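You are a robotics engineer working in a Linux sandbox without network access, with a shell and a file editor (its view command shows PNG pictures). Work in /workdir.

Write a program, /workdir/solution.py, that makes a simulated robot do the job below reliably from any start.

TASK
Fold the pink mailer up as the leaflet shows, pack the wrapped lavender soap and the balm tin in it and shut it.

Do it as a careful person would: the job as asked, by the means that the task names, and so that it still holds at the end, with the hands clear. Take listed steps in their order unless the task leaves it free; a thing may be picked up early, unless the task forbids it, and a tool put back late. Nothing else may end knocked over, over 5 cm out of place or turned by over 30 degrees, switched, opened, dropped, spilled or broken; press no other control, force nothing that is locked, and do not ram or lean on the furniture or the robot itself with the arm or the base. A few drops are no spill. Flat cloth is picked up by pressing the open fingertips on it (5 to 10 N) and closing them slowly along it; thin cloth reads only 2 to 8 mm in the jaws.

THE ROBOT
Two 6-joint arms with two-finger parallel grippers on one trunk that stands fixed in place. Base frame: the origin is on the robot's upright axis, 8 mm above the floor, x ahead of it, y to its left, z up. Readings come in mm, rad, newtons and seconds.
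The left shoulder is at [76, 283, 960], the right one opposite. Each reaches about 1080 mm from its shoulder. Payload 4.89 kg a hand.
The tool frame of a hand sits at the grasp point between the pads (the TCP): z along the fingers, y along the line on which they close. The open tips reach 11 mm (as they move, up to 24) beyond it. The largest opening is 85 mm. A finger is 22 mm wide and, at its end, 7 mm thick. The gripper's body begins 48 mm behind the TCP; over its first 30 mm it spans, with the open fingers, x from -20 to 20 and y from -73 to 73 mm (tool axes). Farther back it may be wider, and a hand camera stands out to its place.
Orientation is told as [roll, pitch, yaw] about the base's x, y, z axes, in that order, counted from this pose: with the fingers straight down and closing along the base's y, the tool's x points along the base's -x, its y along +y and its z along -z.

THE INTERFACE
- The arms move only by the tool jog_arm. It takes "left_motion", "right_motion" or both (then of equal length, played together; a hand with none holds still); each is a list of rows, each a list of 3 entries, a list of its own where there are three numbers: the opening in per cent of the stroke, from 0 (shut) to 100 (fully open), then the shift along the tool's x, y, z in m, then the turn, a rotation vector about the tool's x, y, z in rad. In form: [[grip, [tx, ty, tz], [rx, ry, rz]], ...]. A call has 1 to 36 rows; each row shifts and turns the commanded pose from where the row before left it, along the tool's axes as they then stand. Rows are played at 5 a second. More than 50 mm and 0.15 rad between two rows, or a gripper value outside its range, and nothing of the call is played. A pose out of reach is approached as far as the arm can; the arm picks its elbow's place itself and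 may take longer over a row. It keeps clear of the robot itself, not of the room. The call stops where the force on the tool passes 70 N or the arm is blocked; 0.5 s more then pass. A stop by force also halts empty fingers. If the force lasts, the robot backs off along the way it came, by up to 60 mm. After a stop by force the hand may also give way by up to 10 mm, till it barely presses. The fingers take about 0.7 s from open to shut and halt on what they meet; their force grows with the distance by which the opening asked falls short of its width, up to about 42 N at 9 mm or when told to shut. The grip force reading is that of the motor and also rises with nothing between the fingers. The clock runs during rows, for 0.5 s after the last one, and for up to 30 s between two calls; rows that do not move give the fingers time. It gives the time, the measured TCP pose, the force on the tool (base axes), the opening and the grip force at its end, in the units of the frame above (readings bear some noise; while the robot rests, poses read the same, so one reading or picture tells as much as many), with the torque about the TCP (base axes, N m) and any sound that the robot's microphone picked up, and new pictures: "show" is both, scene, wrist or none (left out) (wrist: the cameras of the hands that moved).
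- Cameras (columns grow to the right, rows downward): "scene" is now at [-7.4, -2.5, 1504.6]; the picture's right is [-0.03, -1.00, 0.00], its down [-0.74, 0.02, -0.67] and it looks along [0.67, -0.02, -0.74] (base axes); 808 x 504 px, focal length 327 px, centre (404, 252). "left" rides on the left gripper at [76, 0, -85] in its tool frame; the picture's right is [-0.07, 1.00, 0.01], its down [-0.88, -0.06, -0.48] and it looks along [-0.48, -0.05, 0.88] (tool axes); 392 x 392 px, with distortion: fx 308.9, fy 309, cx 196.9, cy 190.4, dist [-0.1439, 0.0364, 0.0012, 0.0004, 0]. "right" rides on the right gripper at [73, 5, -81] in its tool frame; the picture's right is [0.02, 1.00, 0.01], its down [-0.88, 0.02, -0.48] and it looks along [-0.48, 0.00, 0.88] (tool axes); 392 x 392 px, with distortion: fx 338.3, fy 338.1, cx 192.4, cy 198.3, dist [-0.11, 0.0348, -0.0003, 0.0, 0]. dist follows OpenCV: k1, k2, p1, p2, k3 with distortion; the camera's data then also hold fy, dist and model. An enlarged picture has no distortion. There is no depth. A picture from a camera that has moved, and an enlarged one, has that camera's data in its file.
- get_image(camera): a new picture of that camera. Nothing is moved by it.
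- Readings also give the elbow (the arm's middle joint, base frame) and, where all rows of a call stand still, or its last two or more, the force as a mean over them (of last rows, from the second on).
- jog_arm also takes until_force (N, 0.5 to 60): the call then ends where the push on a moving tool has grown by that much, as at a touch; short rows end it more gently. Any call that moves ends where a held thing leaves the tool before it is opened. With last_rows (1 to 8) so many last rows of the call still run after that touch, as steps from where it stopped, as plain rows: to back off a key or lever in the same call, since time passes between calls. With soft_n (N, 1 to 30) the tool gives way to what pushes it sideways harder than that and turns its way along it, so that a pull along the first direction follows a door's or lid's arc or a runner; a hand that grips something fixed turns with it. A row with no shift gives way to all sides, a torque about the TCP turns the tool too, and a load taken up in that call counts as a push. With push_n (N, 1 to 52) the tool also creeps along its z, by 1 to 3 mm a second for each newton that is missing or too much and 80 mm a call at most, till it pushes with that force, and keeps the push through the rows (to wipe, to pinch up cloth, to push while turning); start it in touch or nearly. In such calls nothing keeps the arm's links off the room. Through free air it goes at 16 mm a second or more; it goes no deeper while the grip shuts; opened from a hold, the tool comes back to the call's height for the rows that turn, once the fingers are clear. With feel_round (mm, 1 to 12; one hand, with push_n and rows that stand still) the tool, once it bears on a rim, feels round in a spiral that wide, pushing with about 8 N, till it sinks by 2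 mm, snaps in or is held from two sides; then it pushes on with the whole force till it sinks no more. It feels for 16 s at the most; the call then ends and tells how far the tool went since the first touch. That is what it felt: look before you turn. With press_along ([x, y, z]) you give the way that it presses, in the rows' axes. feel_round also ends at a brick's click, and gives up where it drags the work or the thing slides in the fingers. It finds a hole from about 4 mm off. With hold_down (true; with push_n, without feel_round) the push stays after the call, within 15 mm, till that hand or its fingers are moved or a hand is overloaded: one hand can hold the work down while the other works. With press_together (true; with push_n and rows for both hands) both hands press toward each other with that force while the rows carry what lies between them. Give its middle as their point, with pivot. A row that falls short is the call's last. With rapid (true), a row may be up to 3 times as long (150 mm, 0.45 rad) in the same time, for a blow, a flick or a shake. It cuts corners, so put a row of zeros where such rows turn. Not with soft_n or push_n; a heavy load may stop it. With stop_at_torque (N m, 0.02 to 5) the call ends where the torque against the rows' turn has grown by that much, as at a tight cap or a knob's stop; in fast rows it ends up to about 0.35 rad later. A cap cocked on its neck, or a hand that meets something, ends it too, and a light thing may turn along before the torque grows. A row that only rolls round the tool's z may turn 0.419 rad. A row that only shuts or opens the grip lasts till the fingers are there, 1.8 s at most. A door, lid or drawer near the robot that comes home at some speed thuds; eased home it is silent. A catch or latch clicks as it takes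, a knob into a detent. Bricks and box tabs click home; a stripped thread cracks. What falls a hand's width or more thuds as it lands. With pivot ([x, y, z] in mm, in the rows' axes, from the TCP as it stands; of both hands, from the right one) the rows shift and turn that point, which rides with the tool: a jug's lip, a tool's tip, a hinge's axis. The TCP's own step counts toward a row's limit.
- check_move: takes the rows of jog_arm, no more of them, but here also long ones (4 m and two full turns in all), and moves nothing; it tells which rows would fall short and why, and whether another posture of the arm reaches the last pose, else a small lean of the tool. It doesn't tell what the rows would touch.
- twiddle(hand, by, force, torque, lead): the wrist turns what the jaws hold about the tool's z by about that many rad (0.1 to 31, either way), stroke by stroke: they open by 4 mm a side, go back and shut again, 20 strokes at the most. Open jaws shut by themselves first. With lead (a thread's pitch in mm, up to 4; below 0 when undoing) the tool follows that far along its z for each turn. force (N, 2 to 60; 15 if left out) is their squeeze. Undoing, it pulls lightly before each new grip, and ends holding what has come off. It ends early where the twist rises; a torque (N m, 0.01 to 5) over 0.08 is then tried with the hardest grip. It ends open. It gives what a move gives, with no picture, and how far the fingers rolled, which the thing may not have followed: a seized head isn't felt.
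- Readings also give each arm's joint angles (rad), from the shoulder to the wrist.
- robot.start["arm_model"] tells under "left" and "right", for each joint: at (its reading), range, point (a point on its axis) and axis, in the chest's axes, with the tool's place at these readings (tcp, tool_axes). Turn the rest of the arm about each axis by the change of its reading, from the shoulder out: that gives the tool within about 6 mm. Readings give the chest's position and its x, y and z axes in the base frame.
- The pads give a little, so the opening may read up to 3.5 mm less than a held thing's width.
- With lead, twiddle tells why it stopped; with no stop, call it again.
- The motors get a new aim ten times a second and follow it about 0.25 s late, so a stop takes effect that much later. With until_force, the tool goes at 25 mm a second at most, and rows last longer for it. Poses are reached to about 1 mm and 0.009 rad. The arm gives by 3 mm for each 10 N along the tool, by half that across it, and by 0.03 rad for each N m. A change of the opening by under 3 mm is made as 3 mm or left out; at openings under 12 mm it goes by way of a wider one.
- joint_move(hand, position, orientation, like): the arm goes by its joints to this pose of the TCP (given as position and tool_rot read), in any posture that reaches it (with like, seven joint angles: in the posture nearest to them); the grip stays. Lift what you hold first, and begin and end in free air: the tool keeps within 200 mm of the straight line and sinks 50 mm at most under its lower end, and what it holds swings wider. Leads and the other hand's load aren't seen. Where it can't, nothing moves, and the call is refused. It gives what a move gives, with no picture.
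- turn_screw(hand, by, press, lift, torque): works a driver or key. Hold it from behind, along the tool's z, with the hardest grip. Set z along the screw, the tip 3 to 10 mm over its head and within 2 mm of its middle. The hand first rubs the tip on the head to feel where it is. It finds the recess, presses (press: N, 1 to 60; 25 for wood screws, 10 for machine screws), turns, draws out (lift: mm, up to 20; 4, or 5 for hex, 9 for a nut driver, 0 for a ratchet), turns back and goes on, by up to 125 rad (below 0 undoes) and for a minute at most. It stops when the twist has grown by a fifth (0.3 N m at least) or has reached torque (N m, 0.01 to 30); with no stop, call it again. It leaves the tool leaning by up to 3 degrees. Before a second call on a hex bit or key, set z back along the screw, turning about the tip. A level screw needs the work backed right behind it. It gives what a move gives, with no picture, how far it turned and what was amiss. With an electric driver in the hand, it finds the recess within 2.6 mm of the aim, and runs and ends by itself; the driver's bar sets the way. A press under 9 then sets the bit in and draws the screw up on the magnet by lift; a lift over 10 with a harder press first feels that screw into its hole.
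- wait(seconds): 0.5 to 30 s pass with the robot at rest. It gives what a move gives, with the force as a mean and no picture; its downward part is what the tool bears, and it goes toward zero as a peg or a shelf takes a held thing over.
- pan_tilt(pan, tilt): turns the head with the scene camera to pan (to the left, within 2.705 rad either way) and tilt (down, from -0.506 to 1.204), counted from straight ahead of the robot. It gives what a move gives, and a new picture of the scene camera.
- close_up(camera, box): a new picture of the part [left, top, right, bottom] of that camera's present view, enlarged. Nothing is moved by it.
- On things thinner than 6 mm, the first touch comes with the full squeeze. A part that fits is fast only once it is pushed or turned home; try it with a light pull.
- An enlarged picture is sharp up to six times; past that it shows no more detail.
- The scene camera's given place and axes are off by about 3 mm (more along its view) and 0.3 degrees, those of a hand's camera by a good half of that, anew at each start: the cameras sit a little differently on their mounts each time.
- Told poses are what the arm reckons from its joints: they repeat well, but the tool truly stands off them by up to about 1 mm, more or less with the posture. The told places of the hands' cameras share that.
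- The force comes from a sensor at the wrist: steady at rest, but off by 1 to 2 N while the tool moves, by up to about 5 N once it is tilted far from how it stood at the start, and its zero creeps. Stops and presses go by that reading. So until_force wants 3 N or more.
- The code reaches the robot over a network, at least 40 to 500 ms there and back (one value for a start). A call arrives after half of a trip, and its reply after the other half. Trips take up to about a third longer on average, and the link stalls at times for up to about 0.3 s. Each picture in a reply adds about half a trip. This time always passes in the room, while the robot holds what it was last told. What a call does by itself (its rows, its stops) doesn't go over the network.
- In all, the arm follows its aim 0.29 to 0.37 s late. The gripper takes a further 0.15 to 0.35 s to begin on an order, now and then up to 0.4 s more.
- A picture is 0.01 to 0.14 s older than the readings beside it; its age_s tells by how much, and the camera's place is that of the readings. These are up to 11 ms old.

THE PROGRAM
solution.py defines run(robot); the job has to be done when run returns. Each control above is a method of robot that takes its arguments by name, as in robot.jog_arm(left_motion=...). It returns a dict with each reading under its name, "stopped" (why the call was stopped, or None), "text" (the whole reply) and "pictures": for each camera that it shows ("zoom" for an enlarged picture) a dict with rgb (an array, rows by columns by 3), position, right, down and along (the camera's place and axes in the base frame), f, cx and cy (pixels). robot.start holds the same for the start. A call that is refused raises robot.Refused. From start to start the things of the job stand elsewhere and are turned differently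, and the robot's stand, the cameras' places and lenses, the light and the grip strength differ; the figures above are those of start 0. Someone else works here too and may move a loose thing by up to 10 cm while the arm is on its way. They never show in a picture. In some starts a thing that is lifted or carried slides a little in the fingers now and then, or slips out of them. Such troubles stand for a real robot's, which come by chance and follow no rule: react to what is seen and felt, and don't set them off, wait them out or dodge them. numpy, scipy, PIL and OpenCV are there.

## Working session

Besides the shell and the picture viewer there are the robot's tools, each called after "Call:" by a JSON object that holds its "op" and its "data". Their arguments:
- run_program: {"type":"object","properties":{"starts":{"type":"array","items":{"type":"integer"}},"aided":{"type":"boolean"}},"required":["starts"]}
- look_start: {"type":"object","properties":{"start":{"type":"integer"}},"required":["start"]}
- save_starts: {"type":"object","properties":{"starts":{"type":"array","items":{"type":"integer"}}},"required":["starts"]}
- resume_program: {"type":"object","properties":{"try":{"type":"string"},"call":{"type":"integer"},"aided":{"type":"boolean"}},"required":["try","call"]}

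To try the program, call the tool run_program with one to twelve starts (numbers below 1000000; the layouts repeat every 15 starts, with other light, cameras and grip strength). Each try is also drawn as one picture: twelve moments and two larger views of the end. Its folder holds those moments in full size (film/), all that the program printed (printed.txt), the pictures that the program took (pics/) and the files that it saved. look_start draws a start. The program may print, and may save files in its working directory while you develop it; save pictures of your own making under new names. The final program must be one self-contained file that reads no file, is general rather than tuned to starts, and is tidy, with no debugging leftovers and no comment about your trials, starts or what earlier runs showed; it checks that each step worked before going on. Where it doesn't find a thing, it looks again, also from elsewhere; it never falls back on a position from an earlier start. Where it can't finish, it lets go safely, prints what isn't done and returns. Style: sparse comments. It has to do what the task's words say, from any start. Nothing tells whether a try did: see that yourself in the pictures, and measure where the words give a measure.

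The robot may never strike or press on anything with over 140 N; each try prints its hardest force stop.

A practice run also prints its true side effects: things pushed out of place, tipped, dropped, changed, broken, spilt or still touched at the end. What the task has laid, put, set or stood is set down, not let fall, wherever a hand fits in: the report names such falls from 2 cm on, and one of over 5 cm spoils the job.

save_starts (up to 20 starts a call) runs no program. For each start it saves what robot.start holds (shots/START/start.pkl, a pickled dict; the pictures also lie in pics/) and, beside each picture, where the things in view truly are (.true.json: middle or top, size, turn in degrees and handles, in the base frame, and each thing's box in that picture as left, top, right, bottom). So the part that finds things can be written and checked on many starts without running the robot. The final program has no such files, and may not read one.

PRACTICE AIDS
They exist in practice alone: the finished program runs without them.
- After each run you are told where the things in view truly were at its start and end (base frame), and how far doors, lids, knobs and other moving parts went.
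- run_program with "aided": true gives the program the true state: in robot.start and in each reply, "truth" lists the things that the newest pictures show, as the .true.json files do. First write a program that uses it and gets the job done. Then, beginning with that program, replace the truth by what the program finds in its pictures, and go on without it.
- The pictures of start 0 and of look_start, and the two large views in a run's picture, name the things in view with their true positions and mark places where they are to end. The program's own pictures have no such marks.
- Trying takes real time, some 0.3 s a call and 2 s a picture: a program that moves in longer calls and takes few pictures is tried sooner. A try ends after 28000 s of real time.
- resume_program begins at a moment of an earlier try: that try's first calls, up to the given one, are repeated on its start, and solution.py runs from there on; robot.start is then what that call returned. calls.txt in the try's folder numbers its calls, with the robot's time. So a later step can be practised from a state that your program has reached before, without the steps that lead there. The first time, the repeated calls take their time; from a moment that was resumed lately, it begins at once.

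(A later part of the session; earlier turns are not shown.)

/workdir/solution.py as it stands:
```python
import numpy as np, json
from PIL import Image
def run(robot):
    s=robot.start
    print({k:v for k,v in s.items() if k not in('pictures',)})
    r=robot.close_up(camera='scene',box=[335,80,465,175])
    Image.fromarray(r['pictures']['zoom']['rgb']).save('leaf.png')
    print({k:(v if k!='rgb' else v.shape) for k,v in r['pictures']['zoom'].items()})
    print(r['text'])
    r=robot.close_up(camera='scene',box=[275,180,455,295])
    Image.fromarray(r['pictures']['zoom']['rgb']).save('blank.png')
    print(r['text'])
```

View /tmp/m0.png

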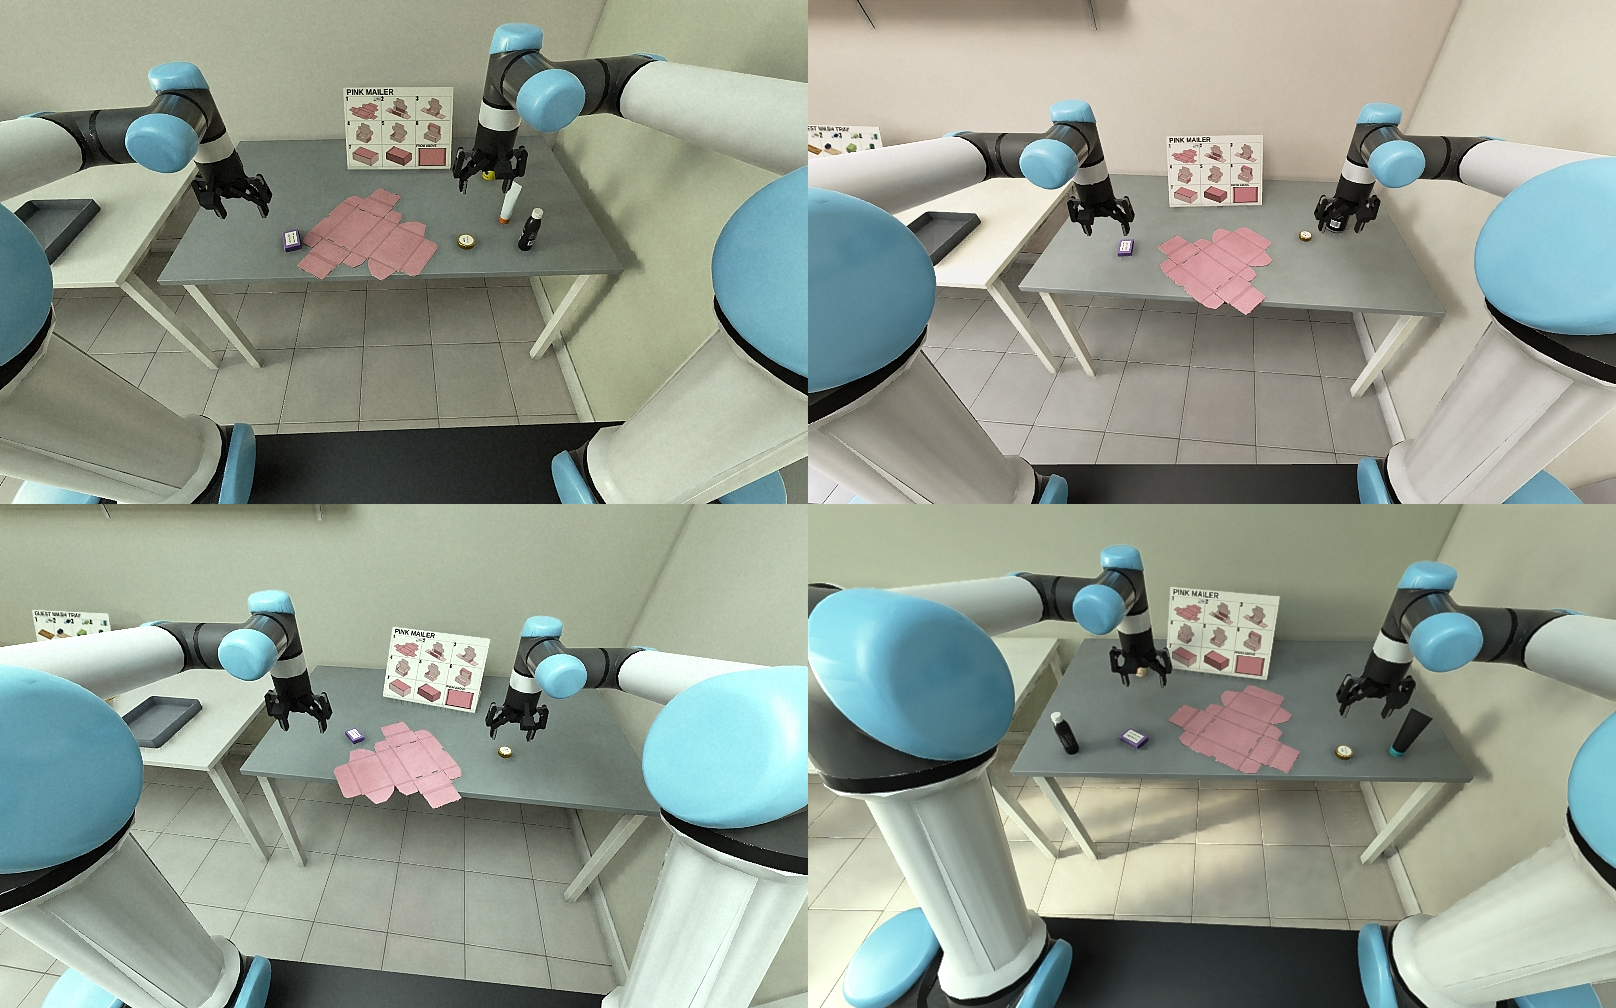

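View /workdir/runs/002_start0/film.png

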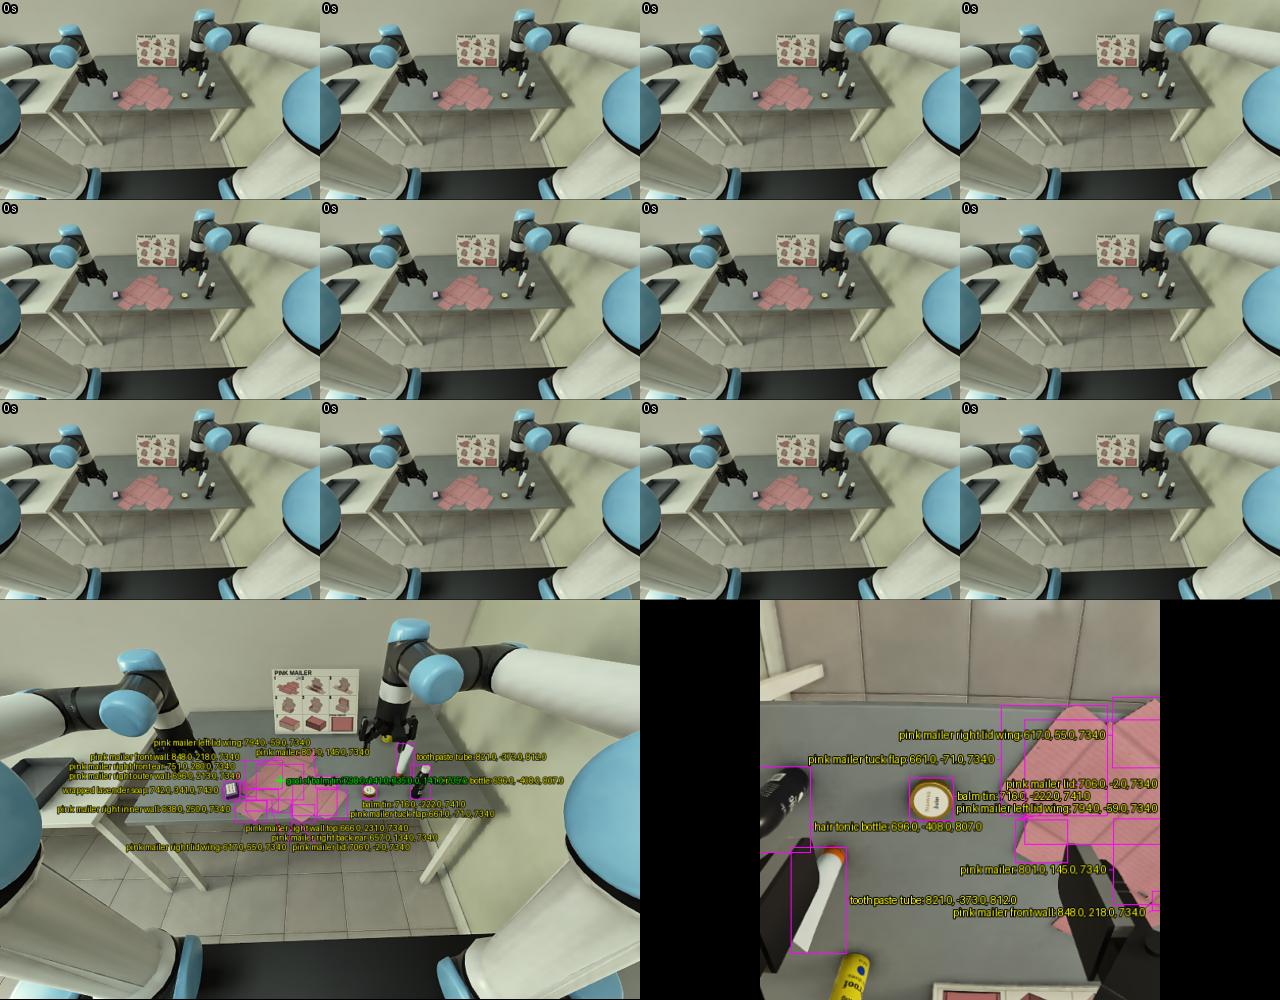

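```bash
cd /workdir; mkdir -p dev; cat > dev/util.py <<'E'
import json,pickle,numpy as np,cv2
from PIL import Image
def truth(s):
    th={}
    for c in ('scene','left','right'):
        for t in json.load(open(f'/workdir/shots/{s}/pics/000_{c}.true.json'))['things']:
            th[t['name']]=t
    return th
def start(s): return pickle.load(open(f'/workdir/shots/{s}/start.pkl','rb'))
def loadpic(p):
    d=json.load(open(p[:-4]+'.json')); d['rgb']=np.array(Image.open(p).convert('RGB')); return d
def project(p,P):
    d=np.asarray(P,float)-np.array(p['position'])
    z=d@np.array(p['along']); x=d@np.array(p['right'])/z; y=d@np.array(p['down'])/z
    if p.get('dist') is not None:
        k1,k2,p1,p2,k3=p['dist']; r=x*x+y*y; g=1+k1*r+k2*r*r+k3*r**3
        x,y=x*g+2*p1*x*y+p2*(r+2*x*x),y*g+p1*(r+2*y*y)+2*p2*x*y
    return np.stack([p['cx']+p['f']*x,p['cy']+p.get('fy',p['f'])*y],-1)
def sample(p,P):
    uv=project(p,P).astype(np.float32)-0.5
    return cv2.remap(p['rgb'],uv[...,0],uv[...,1],cv2.INTER_LINEAR)
def top(p,z,x0=450,x1=1350,y0=-750,y1=750,res=3):
    X,Y=np.meshgrid(np.arange(x1,x0,-res),np.arange(y1,y0,-res),indexing='ij')
    return sample(p,np.stack([X,Y,X*0+z],-1))
E
cat > /tmp/b.py <<'E'
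import sys; sys.path.insert(0,'/workdir/dev')
from util import *
T=[]
acc={}
for s in range(15):
    th=truth(s); m=th['pink mailer']
    t=top(start(s)['pictures']['scene'],m['foot_top_z'][0]).copy()
    cv2.putText(t,str(s),(5,25),0,.8,(255,0,0),2)
    for x in (600,800,1000): cv2.circle(t,(250,(1350-x)//3),2,(0,0,255),-1)
    T.append(t)
    a=np.radians(m['yaw']); R=np.array([[np.cos(a),-np.sin(a),0],[np.sin(a),np.cos(a),0],[0,0,1]])
    for n,t in th.items():
        if 'pivot' in t:
            f=lambda p:(np.array(p)-m['centre'])@R
            acc.setdefault(n,[]).append(np.r_[f(t['centre']),f(t['pivot']),np.array(t['axis'])@R,f(t.get('handles',[m['centre']])[0])])
Image.fromarray(np.vstack([np.hstack(T[i:i+3]) for i in range(0,15,3)])).save('/tmp/tops.png')
np.set_printoptions(precision=1,suppress=True,linewidth=150)
for n,v in sorted(acc.items()): print(n[12:].ljust(18),len(v),np.mean(v,0))
E
python3 /tmp/b.py; python3 -c "import mujoco" ; python3 -c "import matplotlib"; which gcc g++
```

```text
back wall          5 [-0.  88.2  0.   0.2 56.6  0.   1.   0.   0.   0.   0.   0. ]
front wall         13 [  0.1 -87.7   0.    0.1 -56.3   0.   -1.   -0.    0.    0.    0.    0. ]
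left back ear      6 [-114.8   86.7    0.   -89.9   88.7    0.     0.     1.     0.  -134.3   82.9    0. ]
left front ear     10 [-114.9  -86.7    0.   -89.9  -88.9    0.    -0.     1.     0.  -134.5  -82.9    0. ]
left inner wall    9 [-194.1   -0.2    0.  -163.1   -0.     0.    -0.     1.     0.  -217.4   -0.2    0. ]
left lid wing      5 [-105.1  174.8    0.   -82.2  172.8    0.    -0.     1.     0.  -127.9  186.2    0. ]
left outer wall    10 [-125.    -0.2    0.   -93.4   -0.     0.    -0.     1.     0.     0.     0.     0. ]
left wall top      10 [-160.    -0.2    0.  -156.4   -0.1    0.    -0.     1.     0.     0.     0.     0. ]
lid                5 [  0.1 174.5   0.    0.1 119.9   0.    1.   -0.    0.    0.    0.    0. ]
right back ear     10 [115.   86.6   0.   89.9  88.8   0.    0.   -1.    0.  134.4  82.8   0. ]
right front ear    11 [115.2 -86.4   0.   90.1 -88.5   0.    0.   -1.    0.  134.5 -82.4   0. ]
right inner wall   12 [194.2   0.4   0.  163.1   0.3   0.    0.   -1.    0.  217.4   0.4   0. ]
right lid wing     8 [105.2 174.9   0.   82.1 172.7   0.   -0.   -1.    0.  128.2 186.3   0. ]
right outer wall   12 [124.9   0.3   0.   93.4   0.3   0.    0.   -1.    0.    0.    0.    0. ]
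right wall top     12 [159.9   0.4   0.  156.4   0.5   0.    0.   -1.    0.    0.    0.    0. ]
tuck flap          4 [  0.  257.1   0.    0.1 229.2   0.    1.   -0.    0.   -0.1 277.6   0. ]Traceback (most recent call last):
  File "<string>", line 1, in <module>
    import matplotlib
ModuleNotFoundError: No module named 'matplotlib'
which: no gcc in (/usr/local/sbin:/usr/local/bin:/usr/sbin:/usr/bin:/sbin:/bin)
which: no g++ in (/usr/local/sbin:/usr/local/bin:/usr/sbin:/usr/bin:/sbin:/bin)
```

View /tmp/tops.png

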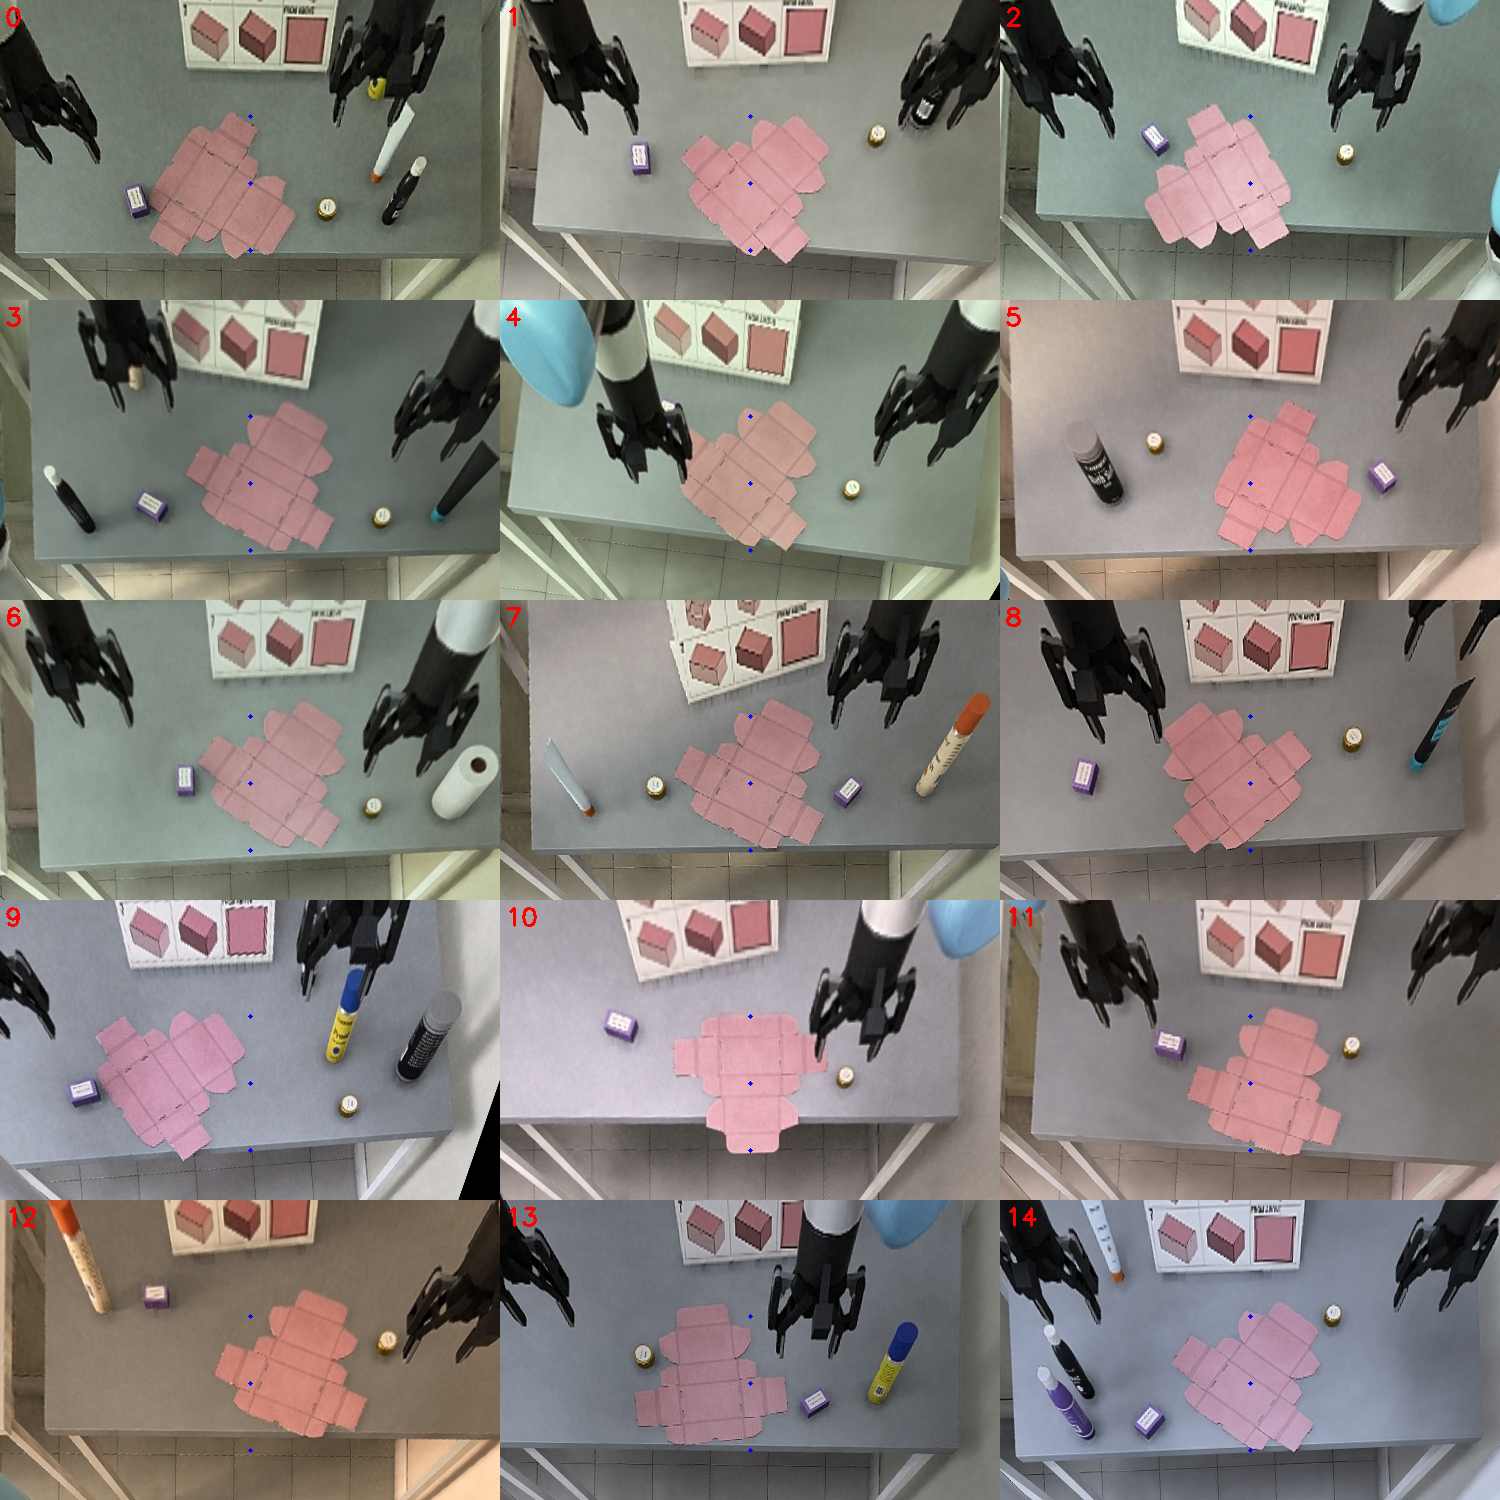

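```bash
cd /workdir; python3 -c "import mujoco,cv2,scipy,numpy;print(mujoco.__version__,cv2.__version__,scipy.__version__,numpy.__version__)"; cat > /tmp/c.py <<'E'
import sys; sys.path.insert(0,'/workdir/dev')
from util import *
p=loadpic('/workdir/runs/002_start0/pics/002_zoom.png')
a=np.radians(147.2); c=np.array([801,145,735.3])
res=0.4
U,V=np.meshgrid(np.arange(-240,240,res),np.arange(300,-130,-res))
P=c+np.stack([U*np.cos(a)-V*np.sin(a),U*np.sin(a)+V*np.cos(a),U*0],-1)
im=sample(p,P).copy()
for u in range(-220,240,20):
    for v in range(-120,300,20):
        cv2.circle(im,(int((u+240)/res),int((300-v)/res)),2 if (u%100==0 and v%100==0) else 1,(0,0,255),-1)
Image.fromarray(im).save('/tmp/flat.png')
E
python3 /tmp/c.py
```

```text
3.10.0 4.12.0 1.16.1 2.3.5
```

View /tmp/flat.png

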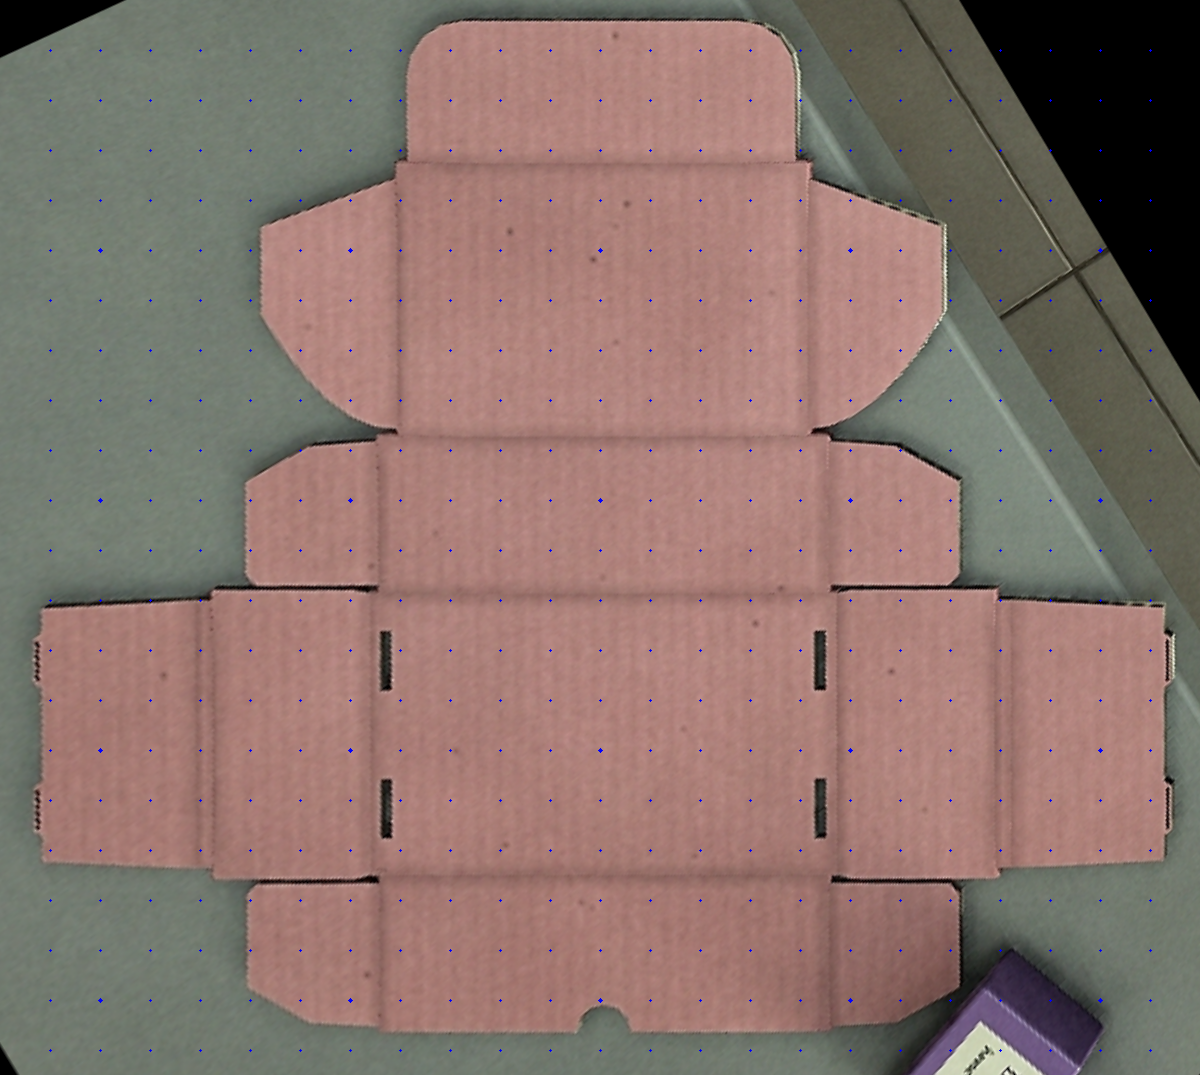

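```bash
cd /workdir
cat > dev/lib0.py <<'E'
import numpy as np, time
from scipy.spatial.transform import Rotation as Rot
from PIL import Image
np.set_printoptions(precision=1,suppress=True,linewidth=160)
R0=np.diag([-1.,1,-1]); HANDS=('left','right')
def unit(v):
    v=np.asarray(v,float); return v/np.linalg.norm(v)
def rot(axis,deg): return Rot.from_rotvec(unit(axis)*np.radians(deg)).as_matrix()
X,Y,Z=np.eye(3)
def frame(z,xhint):
    z=unit(z); y=unit(np.cross(z,xhint)); return np.stack([np.cross(y,z),y,z],1)
TIP=np.array([0,0,24.])
class Bot:
    def __init__(s,robot):
        s.r=robot; s.last=robot.start; s.cmd={}; s.grip={}; s.n=0
        for h in HANDS: s.cmd[h]=s.pose(h); s.grip[h]=min(100,max(0,s.last[h+'_grip_width']/.85)) if s.last[h+'_grip_width']>4 else 0
        s.Rm=np.eye(3); s.pm=np.zeros(3); s.t0=time.time()
    def pose(s,h):
        return np.array(s.last[h+'_position'],float),Rot.from_euler('xyz',s.last[h+'_tool_rot']).as_matrix()@R0
    def setm(s,c,yaw): s.pm=np.array(c,float); s.Rm=rot(Z,yaw)
    def W(s,p,R,g=None,pt=TIP,v=None):
        R=s.Rm@R; return (s.pm+s.Rm@np.asarray(p,float)-R@np.asarray(pt,float),R,g,v)
    def tip(s,h,pt=TIP,cmd=False):
        p,R=s.cmd[h] if cmd else s.pose(h); return (p+R@np.asarray(pt,float)-s.pm)@s.Rm
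    def F(s,h): return np.array(s.last[h+'_contact_force'])@s.Rm
    def move(s,left=None,right=None,v=30,w=.14,still=0,tag='',**kw):
        plan={h:(x if isinstance(x,list) else [x]) for h,x in zip(HANDS,(left,right)) if x is not None}
        rows={h:[] for h in plan}; cur={h:s.cmd[h] for h in plan}
        for i in range(max(map(len,plan.values()))):
            wp={h:x[min(i,len(x)-1)] for h,x in plan.items()}
            rv={h:Rot.from_matrix(cur[h][1].T@wp[h][1]).as_rotvec() for h in plan}
            n=max(max(1,int(np.ceil(max(np.linalg.norm(wp[h][0]-cur[h][0])/(wp[h][3] or v),np.linalg.norm(rv[h])/w)-1e-6))) for h in plan)
            for h in plan:
                p,R=cur[h]; d=(wp[h][0]-p)/n
                if wp[h][2] is not None: s.grip[h]=wp[h][2]
                for k in range(n):
                    rows[h].append([float(s.grip[h]),(R.T@d/1000).tolist(),(rv[h]/n).tolist()]); R=R@Rot.from_rotvec(rv[h]/n).as_matrix()
                cur[h]=wp[h][:2]
        for h in plan: rows[h]+=[[float(s.grip[h]),[0,0,0],[0,0,0]]]*still
        N=len(rows[h])
        for k in range(0,N,36):
            s.last=s.r.jog_arm(**{h+'_motion':rows[h][k:k+36] for h in plan},**kw); s.n+=1
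            if s.last['stopped']: break
        for h in plan: s.cmd[h]=s.pose(h) if (s.last['stopped'] or 'push_n' in kw) else cur[h]
        print(f"#{s.n} {tag} t{s.last['time']:.0f}",*[f"{h[0]}: {s.tip(h)} e{(s.pose(h)[0]-(cur[h] if h in cur else s.cmd[h])[0])@s.Rm} F{s.F(h)} g{s.last[h+'_grip_width']}" for h in HANDS],s.last['stopped'] or '',s.extra())
        return s.last
    def extra(s):
        return ' | '.join(l for l in s.last['text'].split('\n') if not l.startswith(('left_','right_','time','chest','head')))
    def uv(s,P):
        p=s.scene; d=P-p['position']; return np.array([p['cx']+p['f']*(d@p['right'])/(d@p['along']),p['cy']+p['f']*(d@p['down'])/(d@p['along'])])
    def snap(s,name,c=(0,30,40),half=85):
        if not hasattr(s,'scene'): s.scene=s.r.get_image(camera='scene')['pictures']['scene']; s.n+=1
        u,v=s.uv(s.pm+s.Rm@np.array(c,float))
        r=s.r.close_up(camera='scene',box=[int(u-half),int(v-half*.62),int(u+half),int(v+half*.62)]); s.n+=1
        Image.fromarray(r['pictures']['zoom']['rgb']).save(f's{s.n:03d}_{name}.png')
        s.show(name,r); return r
    def show(s,name,r):
        if 'truth' in r:
            s.th={t['name'].replace('pink mailer ',''):t for t in r['truth']}
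            m=s.th.get('pink mailer',{})
            print('   >>',s.n,name,m.get('centre'),m.get('yaw'),m.get('tilt'),{n:t['now'] for n,t in s.th.items() if 'now' in t})
E
cat > dev/sheet.py <<'E'
import sys,glob,numpy as np,cv2,os
from PIL import Image
d=sys.argv[1]
if d=='last': d=sorted(glob.glob('/workdir/runs/*'))[-1]
elif not os.path.isdir(d): d=sorted(glob.glob(f'/workdir/runs/{d}*'))[-1]
pat=sys.argv[2] if len(sys.argv)>2 else 's[0-9]*'
fs=sorted(glob.glob(f'{d}/{pat}.png')+glob.glob(f'{d}/{pat}.jpg'))
if len(sys.argv)>3: fs=eval('fs['+sys.argv[3]+']')
cols=1 if len(fs)==1 else 2 if len(fs)<=4 else 3 if len(fs)<=12 else 4
w={1:808,2:640,3:480,4:380}[cols]; h=w*504//808
W=np.zeros((h*-(-len(fs)//cols),w*cols,3),np.uint8)
for i,f in enumerate(fs):
    im=Image.open(f).convert('RGB'); k=min(w/im.width,h/im.height); im=np.array(im.resize((int(im.width*k),int(im.height*k)),Image.LANCZOS))
    cv2.putText(im,os.path.basename(f)[:-4],(4,16),0,.55,(255,255,0),1)
    W[i//cols*h:i//cols*h+im.shape[0],i%cols*w:i%cols*w+im.shape[1]]=im
Image.fromarray(W).save('/tmp/s.png')
E
cat > dev/e1.py <<'E'
def run(robot):
    b=Bot(robot); b.setm([741,118,734],-84)
    RL=frame([.5,0,-.87],[-1,0,0]); RR=frame([-.1,.25,-1],[0.1,-1,0])
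    b.move(left=b.W([-50,20,60],RL,0),right=b.W([50,-135,60],RR,0),v=45)
    b.move(left=b.W([-50,20,-5],RL),until_force=8,v=4,tag='touch')
    b.move(left=(*b.cmd['left'],None,None),still=4,push_n=20,hold_down=True,tag='press')
    b.move(right=b.W([50,-135,-5],RR),until_force=3,v=3,tag='touch')
    b.snap('a')
    pt=np.array([-11,0,24.])
    p=b.tip('right',pt); print(p)
    RR=frame([0,0,-1],[0,-1,0])
    b.move(right=b.W([50,-126,10],RR,pt=pt))
    b.move(right=b.W([50,-126,-5],RR,pt=pt),until_force=3,v=2,tag='touch')
    z0=b.tip('right',pt)[2]
    b.move(right=b.W([50,-126,z0+1],RR,pt=pt),still=2)
    b.move(right=b.W([50,-110,z0+1],RR,pt=pt),until_force=4,v=1,tag='edge')
    y0=b.tip('right',pt)[1]; r=-56.5-y0-.5
    print('r',r,'z0',z0)
    arc=lambda a,r=r:b.W([50,-56.5-r*np.cos(np.radians(a)),z0+1+r*np.sin(np.radians(a))],RR,pt=pt)
    for a in (0,5,10,20,30):
        b.move(right=arc(a),v=3,still=2,tag=f'arc{a}')
        if a in(10,30): b.snap('arc')
    print(time.time()-b.t0)
E
cat dev/lib0.py dev/e1.py > solution.py
```

```text
(no output)
```

Call:
{"op": "run_program", "data": {"starts": [13], "aided": true}}

```text
start 13: the program ran to its end; ended at 32 s after 17 calls; force stops 0; side effects: gift box is still touched; picture: runs/003_start13/film.png
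truly, at the start (base frame, mm): pink mailer middle [741.0, 118.0, 735.0], turned -84.0 degrees; wrapped lavender soap middle [732.0, -189.0, 743.0], turned 122.0 degrees; pink mailer inside top [745.0, 118.0, 737.0], turned -84.0 degrees; balm tin middle [868.0, 316.0, 742.0], turned -11.0 degrees; pink mailer left inner wall middle [720.0, 311.0, 735.0], turned to 0.0 degrees (shut 90.0, open 0.0); pink mailer left wall top middle [724.0, 277.0, 735.0], turned to 0.0 degrees (shut 90.0, open 0.0); pink mailer left front ear middle [643.0, 223.0, 735.0], turned to -0.0 degrees (shut 90.0, open 0.0); pink mailer right front ear middle [667.0, -6.0, 735.0], turned to -0.0 degrees (shut 90.0, open 0.0); pink mailer left outer wall middle [728.0, 242.0, 735.0], turned to -0.0 degrees (shut 90.0, open 0.0); pink mailer right inner wall middle [762.0, -75.0, 735.0], turned to 0.0 degrees (shut 90.0, open 0.0); pink mailer right wall top middle [758.0, -41.0, 735.0], turned to 0.0 degrees (shut 90.0, open 0.0); pink mailer left back ear middle [815.0, 241.0, 735.0], turned to 0.0 degrees (shut 90.0, open 0.0); pink mailer right outer wall middle [754.0, -6.0, 735.0], turned to -0.0 degrees (shut 90.0, open 0.0); pink mailer front wall middle [654.0, 109.0, 735.0], turned to 0.0 degrees (shut 90.0, open 0.0); shoe spray can middle [763.0, -377.0, 811.0], turned 122.0 degrees; pink mailer left lid wing middle [904.0, 241.0, 735.0], turned to 0.0 degrees (shut 90.0, open 0.0)
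truly, at the end (base frame, mm): pink mailer middle [744.0, 115.0, 735.0], turned -84.0 degrees; wrapped lavender soap middle [732.0, -189.0, 743.0], turned 122.0 degrees; balm tin middle [868.0, 316.0, 742.0], turned -11.0 degrees; pink mailer left outer wall middle [730.0, 239.0, 735.0], turned to 0.0 degrees (shut 90.0, open 0.0); pink mailer front wall middle [657.0, 105.0, 735.0], turned to 0.4 degrees (shut 90.0, open 0.0); pink mailer left back ear middle [817.0, 238.0, 735.0], turned to 0.0 degrees (shut 90.0, open 0.0); pink mailer right front ear middle [671.0, -9.0, 735.0], turned to 0.0 degrees (shut 90.0, open 0.0); pink mailer back wall middle [832.0, 124.0, 735.0], turned to 0.0 degrees (shut 90.0, open 0.0); pink mailer left wall top middle [726.0, 273.0, 735.0], turned to -0.0 degrees (shut 90.0, open 0.0); pink mailer left front ear middle [645.0, 219.0, 735.0], turned to 0.0 degrees (shut 90.0, open 0.0); pink mailer left inner wall middle [723.0, 308.0, 735.0], turned to -0.0 degrees (shut 90.0, open 0.0); pink mailer right outer wall middle [758.0, -10.0, 735.0], turned to -0.0 degrees (shut 90.0, open 0.0); pink mailer left lid wing middle [906.0, 239.0, 735.0], turned to 0.0 degrees (shut 90.0, open 0.0); pink mailer lid middle [917.0, 134.0, 735.0], turned to -0.0 degrees (shut 90.0, open 0.0); pink mailer right wall top middle [762.0, -44.0, 735.0], turned to 0.0 degrees (shut 90.0, open 0.0); pink mailer right back ear middle [843.0, 10.0, 735.0], turned to 0.0 degrees (shut 90.0, open 0.0)
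truly, parts that move: pink mailer left inner wall turns from 90 (shut) to 0 (open) degrees: 0 at the start, 0 to 0 on the way, -0 at the end; pink mailer left wall top turns from 90 (shut) to 0 (open) degrees: 0 at the start, 0 to 0 on the way, -0 at the end; pink mailer left front ear turns from 90 (shut) to 0 (open) degrees: -0 at the start, -0 to -0 on the way, 0 at the end; pink mailer right front ear turns from 90 (shut) to 0 (open) degrees: -0 at the start, -0 to -0 on the way, 0 at the end; pink mailer left outer wall turns from 90 (shut) to 0 (open) degrees: -0 at the start, -0 to -0 on the way, 0 at the end; pink mailer right inner wall turns from 90 (shut) to 0 (open) degrees: 0 at the start, 0 to 0 on the way, 0 at the end; pink mailer right wall top turns from 90 (shut) to 0 (open) degrees: 0 at the start, 0 to 0 on the way, 0 at the end; pink mailer left back ear turns from 90 (shut) to 0 (open) degrees: 0 at the start, 0 to 0 on the way, 0 at the end
es on the row's line, as far along as the tool got
#9  t19 l: [-46.7  21.5   7.5] e[0.4 0.3 0. ] F[-3.2 -3.2 20. ] g0.0 r: [  50.1 -137.1    0.2] e[ 0.  -0.2 -0.6] F[-0.  -0.1 -0.2] g0.0  right joints allow a turn about the tool's z of: [2.618, -3.491]
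#10 edge t22 l: [-46.4  22.1   7.5] e[0.7 0.8 0. ] F[-2.8 -2.4 21.5] g0.0 r: [  50.4 -127.6    0.9] e[ 0.3 -6.7  0.1] F[-0.3 -0.2  0. ] g0.0 stopped in row 13 (right hand): the force on the tool changed by as much as was asked; the commanded pose now lies on the row's line, as far along as the tool got right joints allow a turn about the tool's z of: [2.618, -3.491] | stopped in row 13 (right hand): the force on the tool changed by as much as was asked; the commanded pose now lies on the row's line, as far along as the tool got
r 59.61303402509613 z0 -0.17765201590771085
#11 arc0 t24 l: [-46.4  22.1   7.5] e[0.7 0.8 0. ] F[-2.8 -2.5 21.6] g0.0 r: [  49.5 -127.8    0.6] e[-0.6 -0.6 -0.2] F[-0.3 -0.5  0.3] g0.0  right joints allow a turn about the tool's z of: [2.618, -3.316]
#12 arc5 t25 l: [-46.4  22.1   7.5] e[0.7 0.8 0. ] F[-2.3 -3.  21.8] g0.0 r: [  49.6 -127.3    6.1] e[-0.5 -0.3  0.1] F[-0.4  0.1 -0.4] g0.0  right joints allow a turn about the tool's z of: [2.618, -3.316]
#13 arc10 t27 l: [-46.4  22.1   7.5] e[0.7 0.8 0. ] F[-2.7 -2.4 21.7] g0.0 r: [  49.8 -126.1   10.8] e[-0.3  0.2 -0.4] F[-0.2  0.6 -0.3] g0.0  right joints allow a turn about the tool's z of: [2.618, -3.316]
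   >> 14 arc [744.0, 115.0, 735.0] -84.0 0 {'front wall': 0.4, 'left outer wall': 0.0, 'right front ear': 0.0, 'left back ear': 0.0, 'back wall': 0.0, 'left wall top': -0.0, 'left front ear': 0.0, 'left inner wall': -0.0, 'right outer wall': -0.0, 'left lid wing': 0.0, 'lid': -0.0, 'right wall top': 0.0}
#15 arc20 t29 l: [-46.4  22.1   7.5] e[0.7 0.8 0. ] F[-2.4 -2.8 21.7] g0.0 r: [  49.1 -123.5   20.9] e[-1.   0.1 -0.3] F[ 0.2 -0.  -0.6] g0.0  right joints allow a turn about the tool's z of: [2.618, -3.316]
#16 arc30 t31 l: [-46.4  22.1   7.5] e[0.7 0.8 0. ] F[-2.4 -2.6 21.6] g0.0 r: [  49.5 -119.4   30.4] e[-0.6 -0.2 -0.2] F[-0.5  0.3 -0.2] g0.0  right joints allow a turn about the tool's z of: [2.618, -3.316]
   >> 17 arc [744.0, 115.0, 735.0] -84.0 0 {'left outer wall': 0.0, 'front wall': 0.4, 'left back ear': 0.0, 'right front ear': 0.0, 'back wall': 0.0, 'left wall top': -0.0, 'left front ear': 0.0, 'left inner wall': -0.0, 'right outer wall': -0.0, 'left lid wing': 0.0, 'lid': -0.0, 'right wall top': 0.0}
46.734752893447876
```

```bash
cd /workdir; d=$(ls -d runs/*|tail -1); cat $d/printed.txt; cat $d/calls.txt | cut -c1-150 | head -8; python3 dev/sheet.py last
```

```text
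#1  t3 l: [-50.2  19.6  60.1] e[-0.1 -0.4  0.2] F[ 1.  -1.2 -0.5] g0.0 r: [  50.3 -135.3   59.3] e[ 0.3 -0.3 -0.7] F[0.6 0.3 0.1] g0.0  left joints allow a turn about the tool's z of: [1.571, -4.538] | right joints allow a turn about the tool's z of: [2.618, -3.316]
#2 touch t7 l: [-50.3  19.9   8.3] e[-0.3 -0.1 13.3] F[ 0.5 -0.1  1.4] g0.0 r: [  50.7 -135.8   59.4] e[ 0.7 -0.7 -0.6] F[0.8 0.5 0.1] g0.0 stopped in row 17 (left hand): the force on the tool changed by as much as was asked; the commanded pose now lies on the row's line, as far along as the tool got left joints allow a turn about the tool's z of: [1.571, -4.538] | stopped in row 17 (left hand): the force on the tool changed by as much as was asked; the commanded pose now lies on the row's line, as far along as the tool got
#3 press t9 l: [-47.1  21.2   7.4] e[ 3.2  1.2 -0.8] F[-4.3 -2.6 19. ] g0.0 r: [  50.6 -136.1   59.8] e[ 0.6 -1.1 -0.2] F[0.9 0.2 0. ] g0.0  left joints allow a turn about the tool's z of: [1.571, -4.538]
#4 touch t14 l: [-47.1  21.4   7.4] e[0.  0.1 0. ] F[-4.  -2.6 19.4] g0.0 r: [  50.2 -135.4   -0.4] e[ 0.2 -0.4  4.6] F[0.2 0.5 0.2] g0.0 stopped in row 22 (right hand): the force on the tool changed by as much as was asked; the commanded pose now lies on the row's line, as far along as the tool got right joints allow a turn about the tool's z of: [2.618, -3.316] | stopped in row 22 (right hand): the force on the tool changed by as much as was asked; the commanded pose now lies on the row's line, as far along as the tool got
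   >> 6 a [743.0, 115.0, 735.0] -84.0 0 {'left outer wall': 0.0, 'front wall': 0.0, 'right front ear': 0.0, 'left back ear': 0.0, 'back wall': -0.0, 'left wall top': -0.0, 'left front ear': 0.0, 'left inner wall': -0.0, 'left lid wing': 0.0, 'right outer wall': 0.0, 'lid': -0.0, 'right wall top': 0.0}
[  49.3 -124.8    2.3]
#7  t16 l: [-46.7  21.5   7.5] e[0.4 0.3 0. ] F[-3.  -3.1 19.9] g0.0 r: [  49.6 -137.2    9.9] e[-0.3 -0.2 -0.1] F[-0.4  0.2 -0.6] g0.0  right joints allow a turn about the tool's z of: [2.618, -3.491]
#8 touch t18 l: [-46.7  21.5   7.5] e[0.4 0.3 0. ] F[-3.1 -3.1 19.6] g0.0 r: [  50.1 -136.7   -0.2] e[0.2 0.2 4.8] F[0.1 0.1 0.4] g0.0 stopped in row 8 (right hand): the force on the tool changed by as much as was asked; the commanded pose now lies on the row's line, as far along as the tool got right joints allow a turn about the tool's z of: [2.618, -3.491] | stopped in row 8 (right hand): the force on the tool changed by as much as was asked; the commanded pose now lies on the row's line, as far along as the tool got
#9  t19 l: [-46.7  21.5   7.5] e[0.4 0.3 0. ] F[-3.2 -3.2 20. ] g0.0 r: [  50.1 -137.1    0.2] e[ 0.  -0.2 -0.6] F[-0.  -0.1 -0.2] g0.0  right joints allow a turn about the tool's z of: [2.618, -3.491]
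#10 edge t22 l: [-46.4  22.1   7.5] e[0.7 0.8 0. ] F[-2.8 -2.4 21.5] g0.0 r: [  50.4 -127.6    0.9] e[ 0.3 -6.7  0.1] F[-0.3 -0.2  0. ] g0.0 stopped in row 13 (right hand): the force on the tool changed by as much as was asked; the commanded pose now lies on the row's line, as far along as the tool got right joints allow a turn about the tool's z of: [2.618, -3.491] | stopped in row 13 (right hand): the force on the tool changed by as much as was asked; the commanded pose now lies on the row's line, as far along as the tool got
r 59.61303402509613 z0 -0.17765201590771085
#11 arc0 t24 l: [-46.4  22.1   7.5] e[0.7 0.8 0. ] F[-2.8 -2.5 21.6] g0.0 r: [  49.5 -127.8    0.6] e[-0.6 -0.6 -0.2] F[-0.3 -0.5  0.3] g0.0  right joints allow a turn about the tool's z of: [2.618, -3.316]
#12 arc5 t25 l: [-46.4  22.1   7.5] e[0.7 0.8 0. ] F[-2.3 -3.  21.8] g0.0 r: [  49.6 -127.3    6.1] e[-0.5 -0.3  0.1] F[-0.4  0.1 -0.4] g0.0  right joints allow a turn about the tool's z of: [2.618, -3.316]
#13 arc10 t27 l: [-46.4  22.1   7.5] e[0.7 0.8 0. ] F[-2.7 -2.4 21.7] g0.0 r: [  49.8 -126.1   10.8] e[-0.3  0.2 -0.4] F[-0.2  0.6 -0.3] g0.0  right joints allow a turn about the tool's z of: [2.618, -3.316]
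   >> 14 arc [744.0, 115.0, 735.0] -84.0 0 {'front wall': 0.4, 'left outer wall': 0.0, 'right front ear': 0.0, 'left back ear': 0.0, 'back wall': 0.0, 'left wall top': -0.0, 'left front ear': 0.0, 'left inner wall': -0.0, 'right outer wall': -0.0, 'left lid wing': 0.0, 'lid': -0.0, 'right wall top': 0.0}
#15 arc20 t29 l: [-46.4  22.1   7.5] e[0.7 0.8 0. ] F[-2.4 -2.8 21.7] g0.0 r: [  49.1 -123.5   20.9] e[-1.   0.1 -0.3] F[ 0.2 -0.  -0.6] g0.0  right joints allow a turn about the tool's z of: [2.618, -3.316]
#16 arc30 t31 l: [-46.4  22.1   7.5] e[0.7 0.8 0. ] F[-2.4 -2.6 21.6] g0.0 r: [  49.5 -119.4   30.4] e[-0.6 -0.2 -0.2] F[-0.5  0.3 -0.2] g0.0  right joints allow a turn about the tool's z of: [2.618, -3.316]
   >> 17 arc [744.0, 115.0, 735.0] -84.0 0 {'left outer wall': 0.0, 'front wall': 0.4, 'left back ear': 0.0, 'right front ear': 0.0, 'back wall': 0.0, 'left wall top': -0.0, 'left front ear': 0.0, 'left inner wall': -0.0, 'right outer wall': -0.0, 'left lid wing': 0.0, 'lid': -0.0, 'right wall top': 0.0}
46.734752893447876
1 3.0 s jog_arm
2 6.9 s jog_arm
3 8.7 s jog_arm
4 13.8 s jog_arm
5 13.9 s get_image
6 14.1 s close_up
7 15.6 s jog_arm
8 17.8 s jog_arm
```

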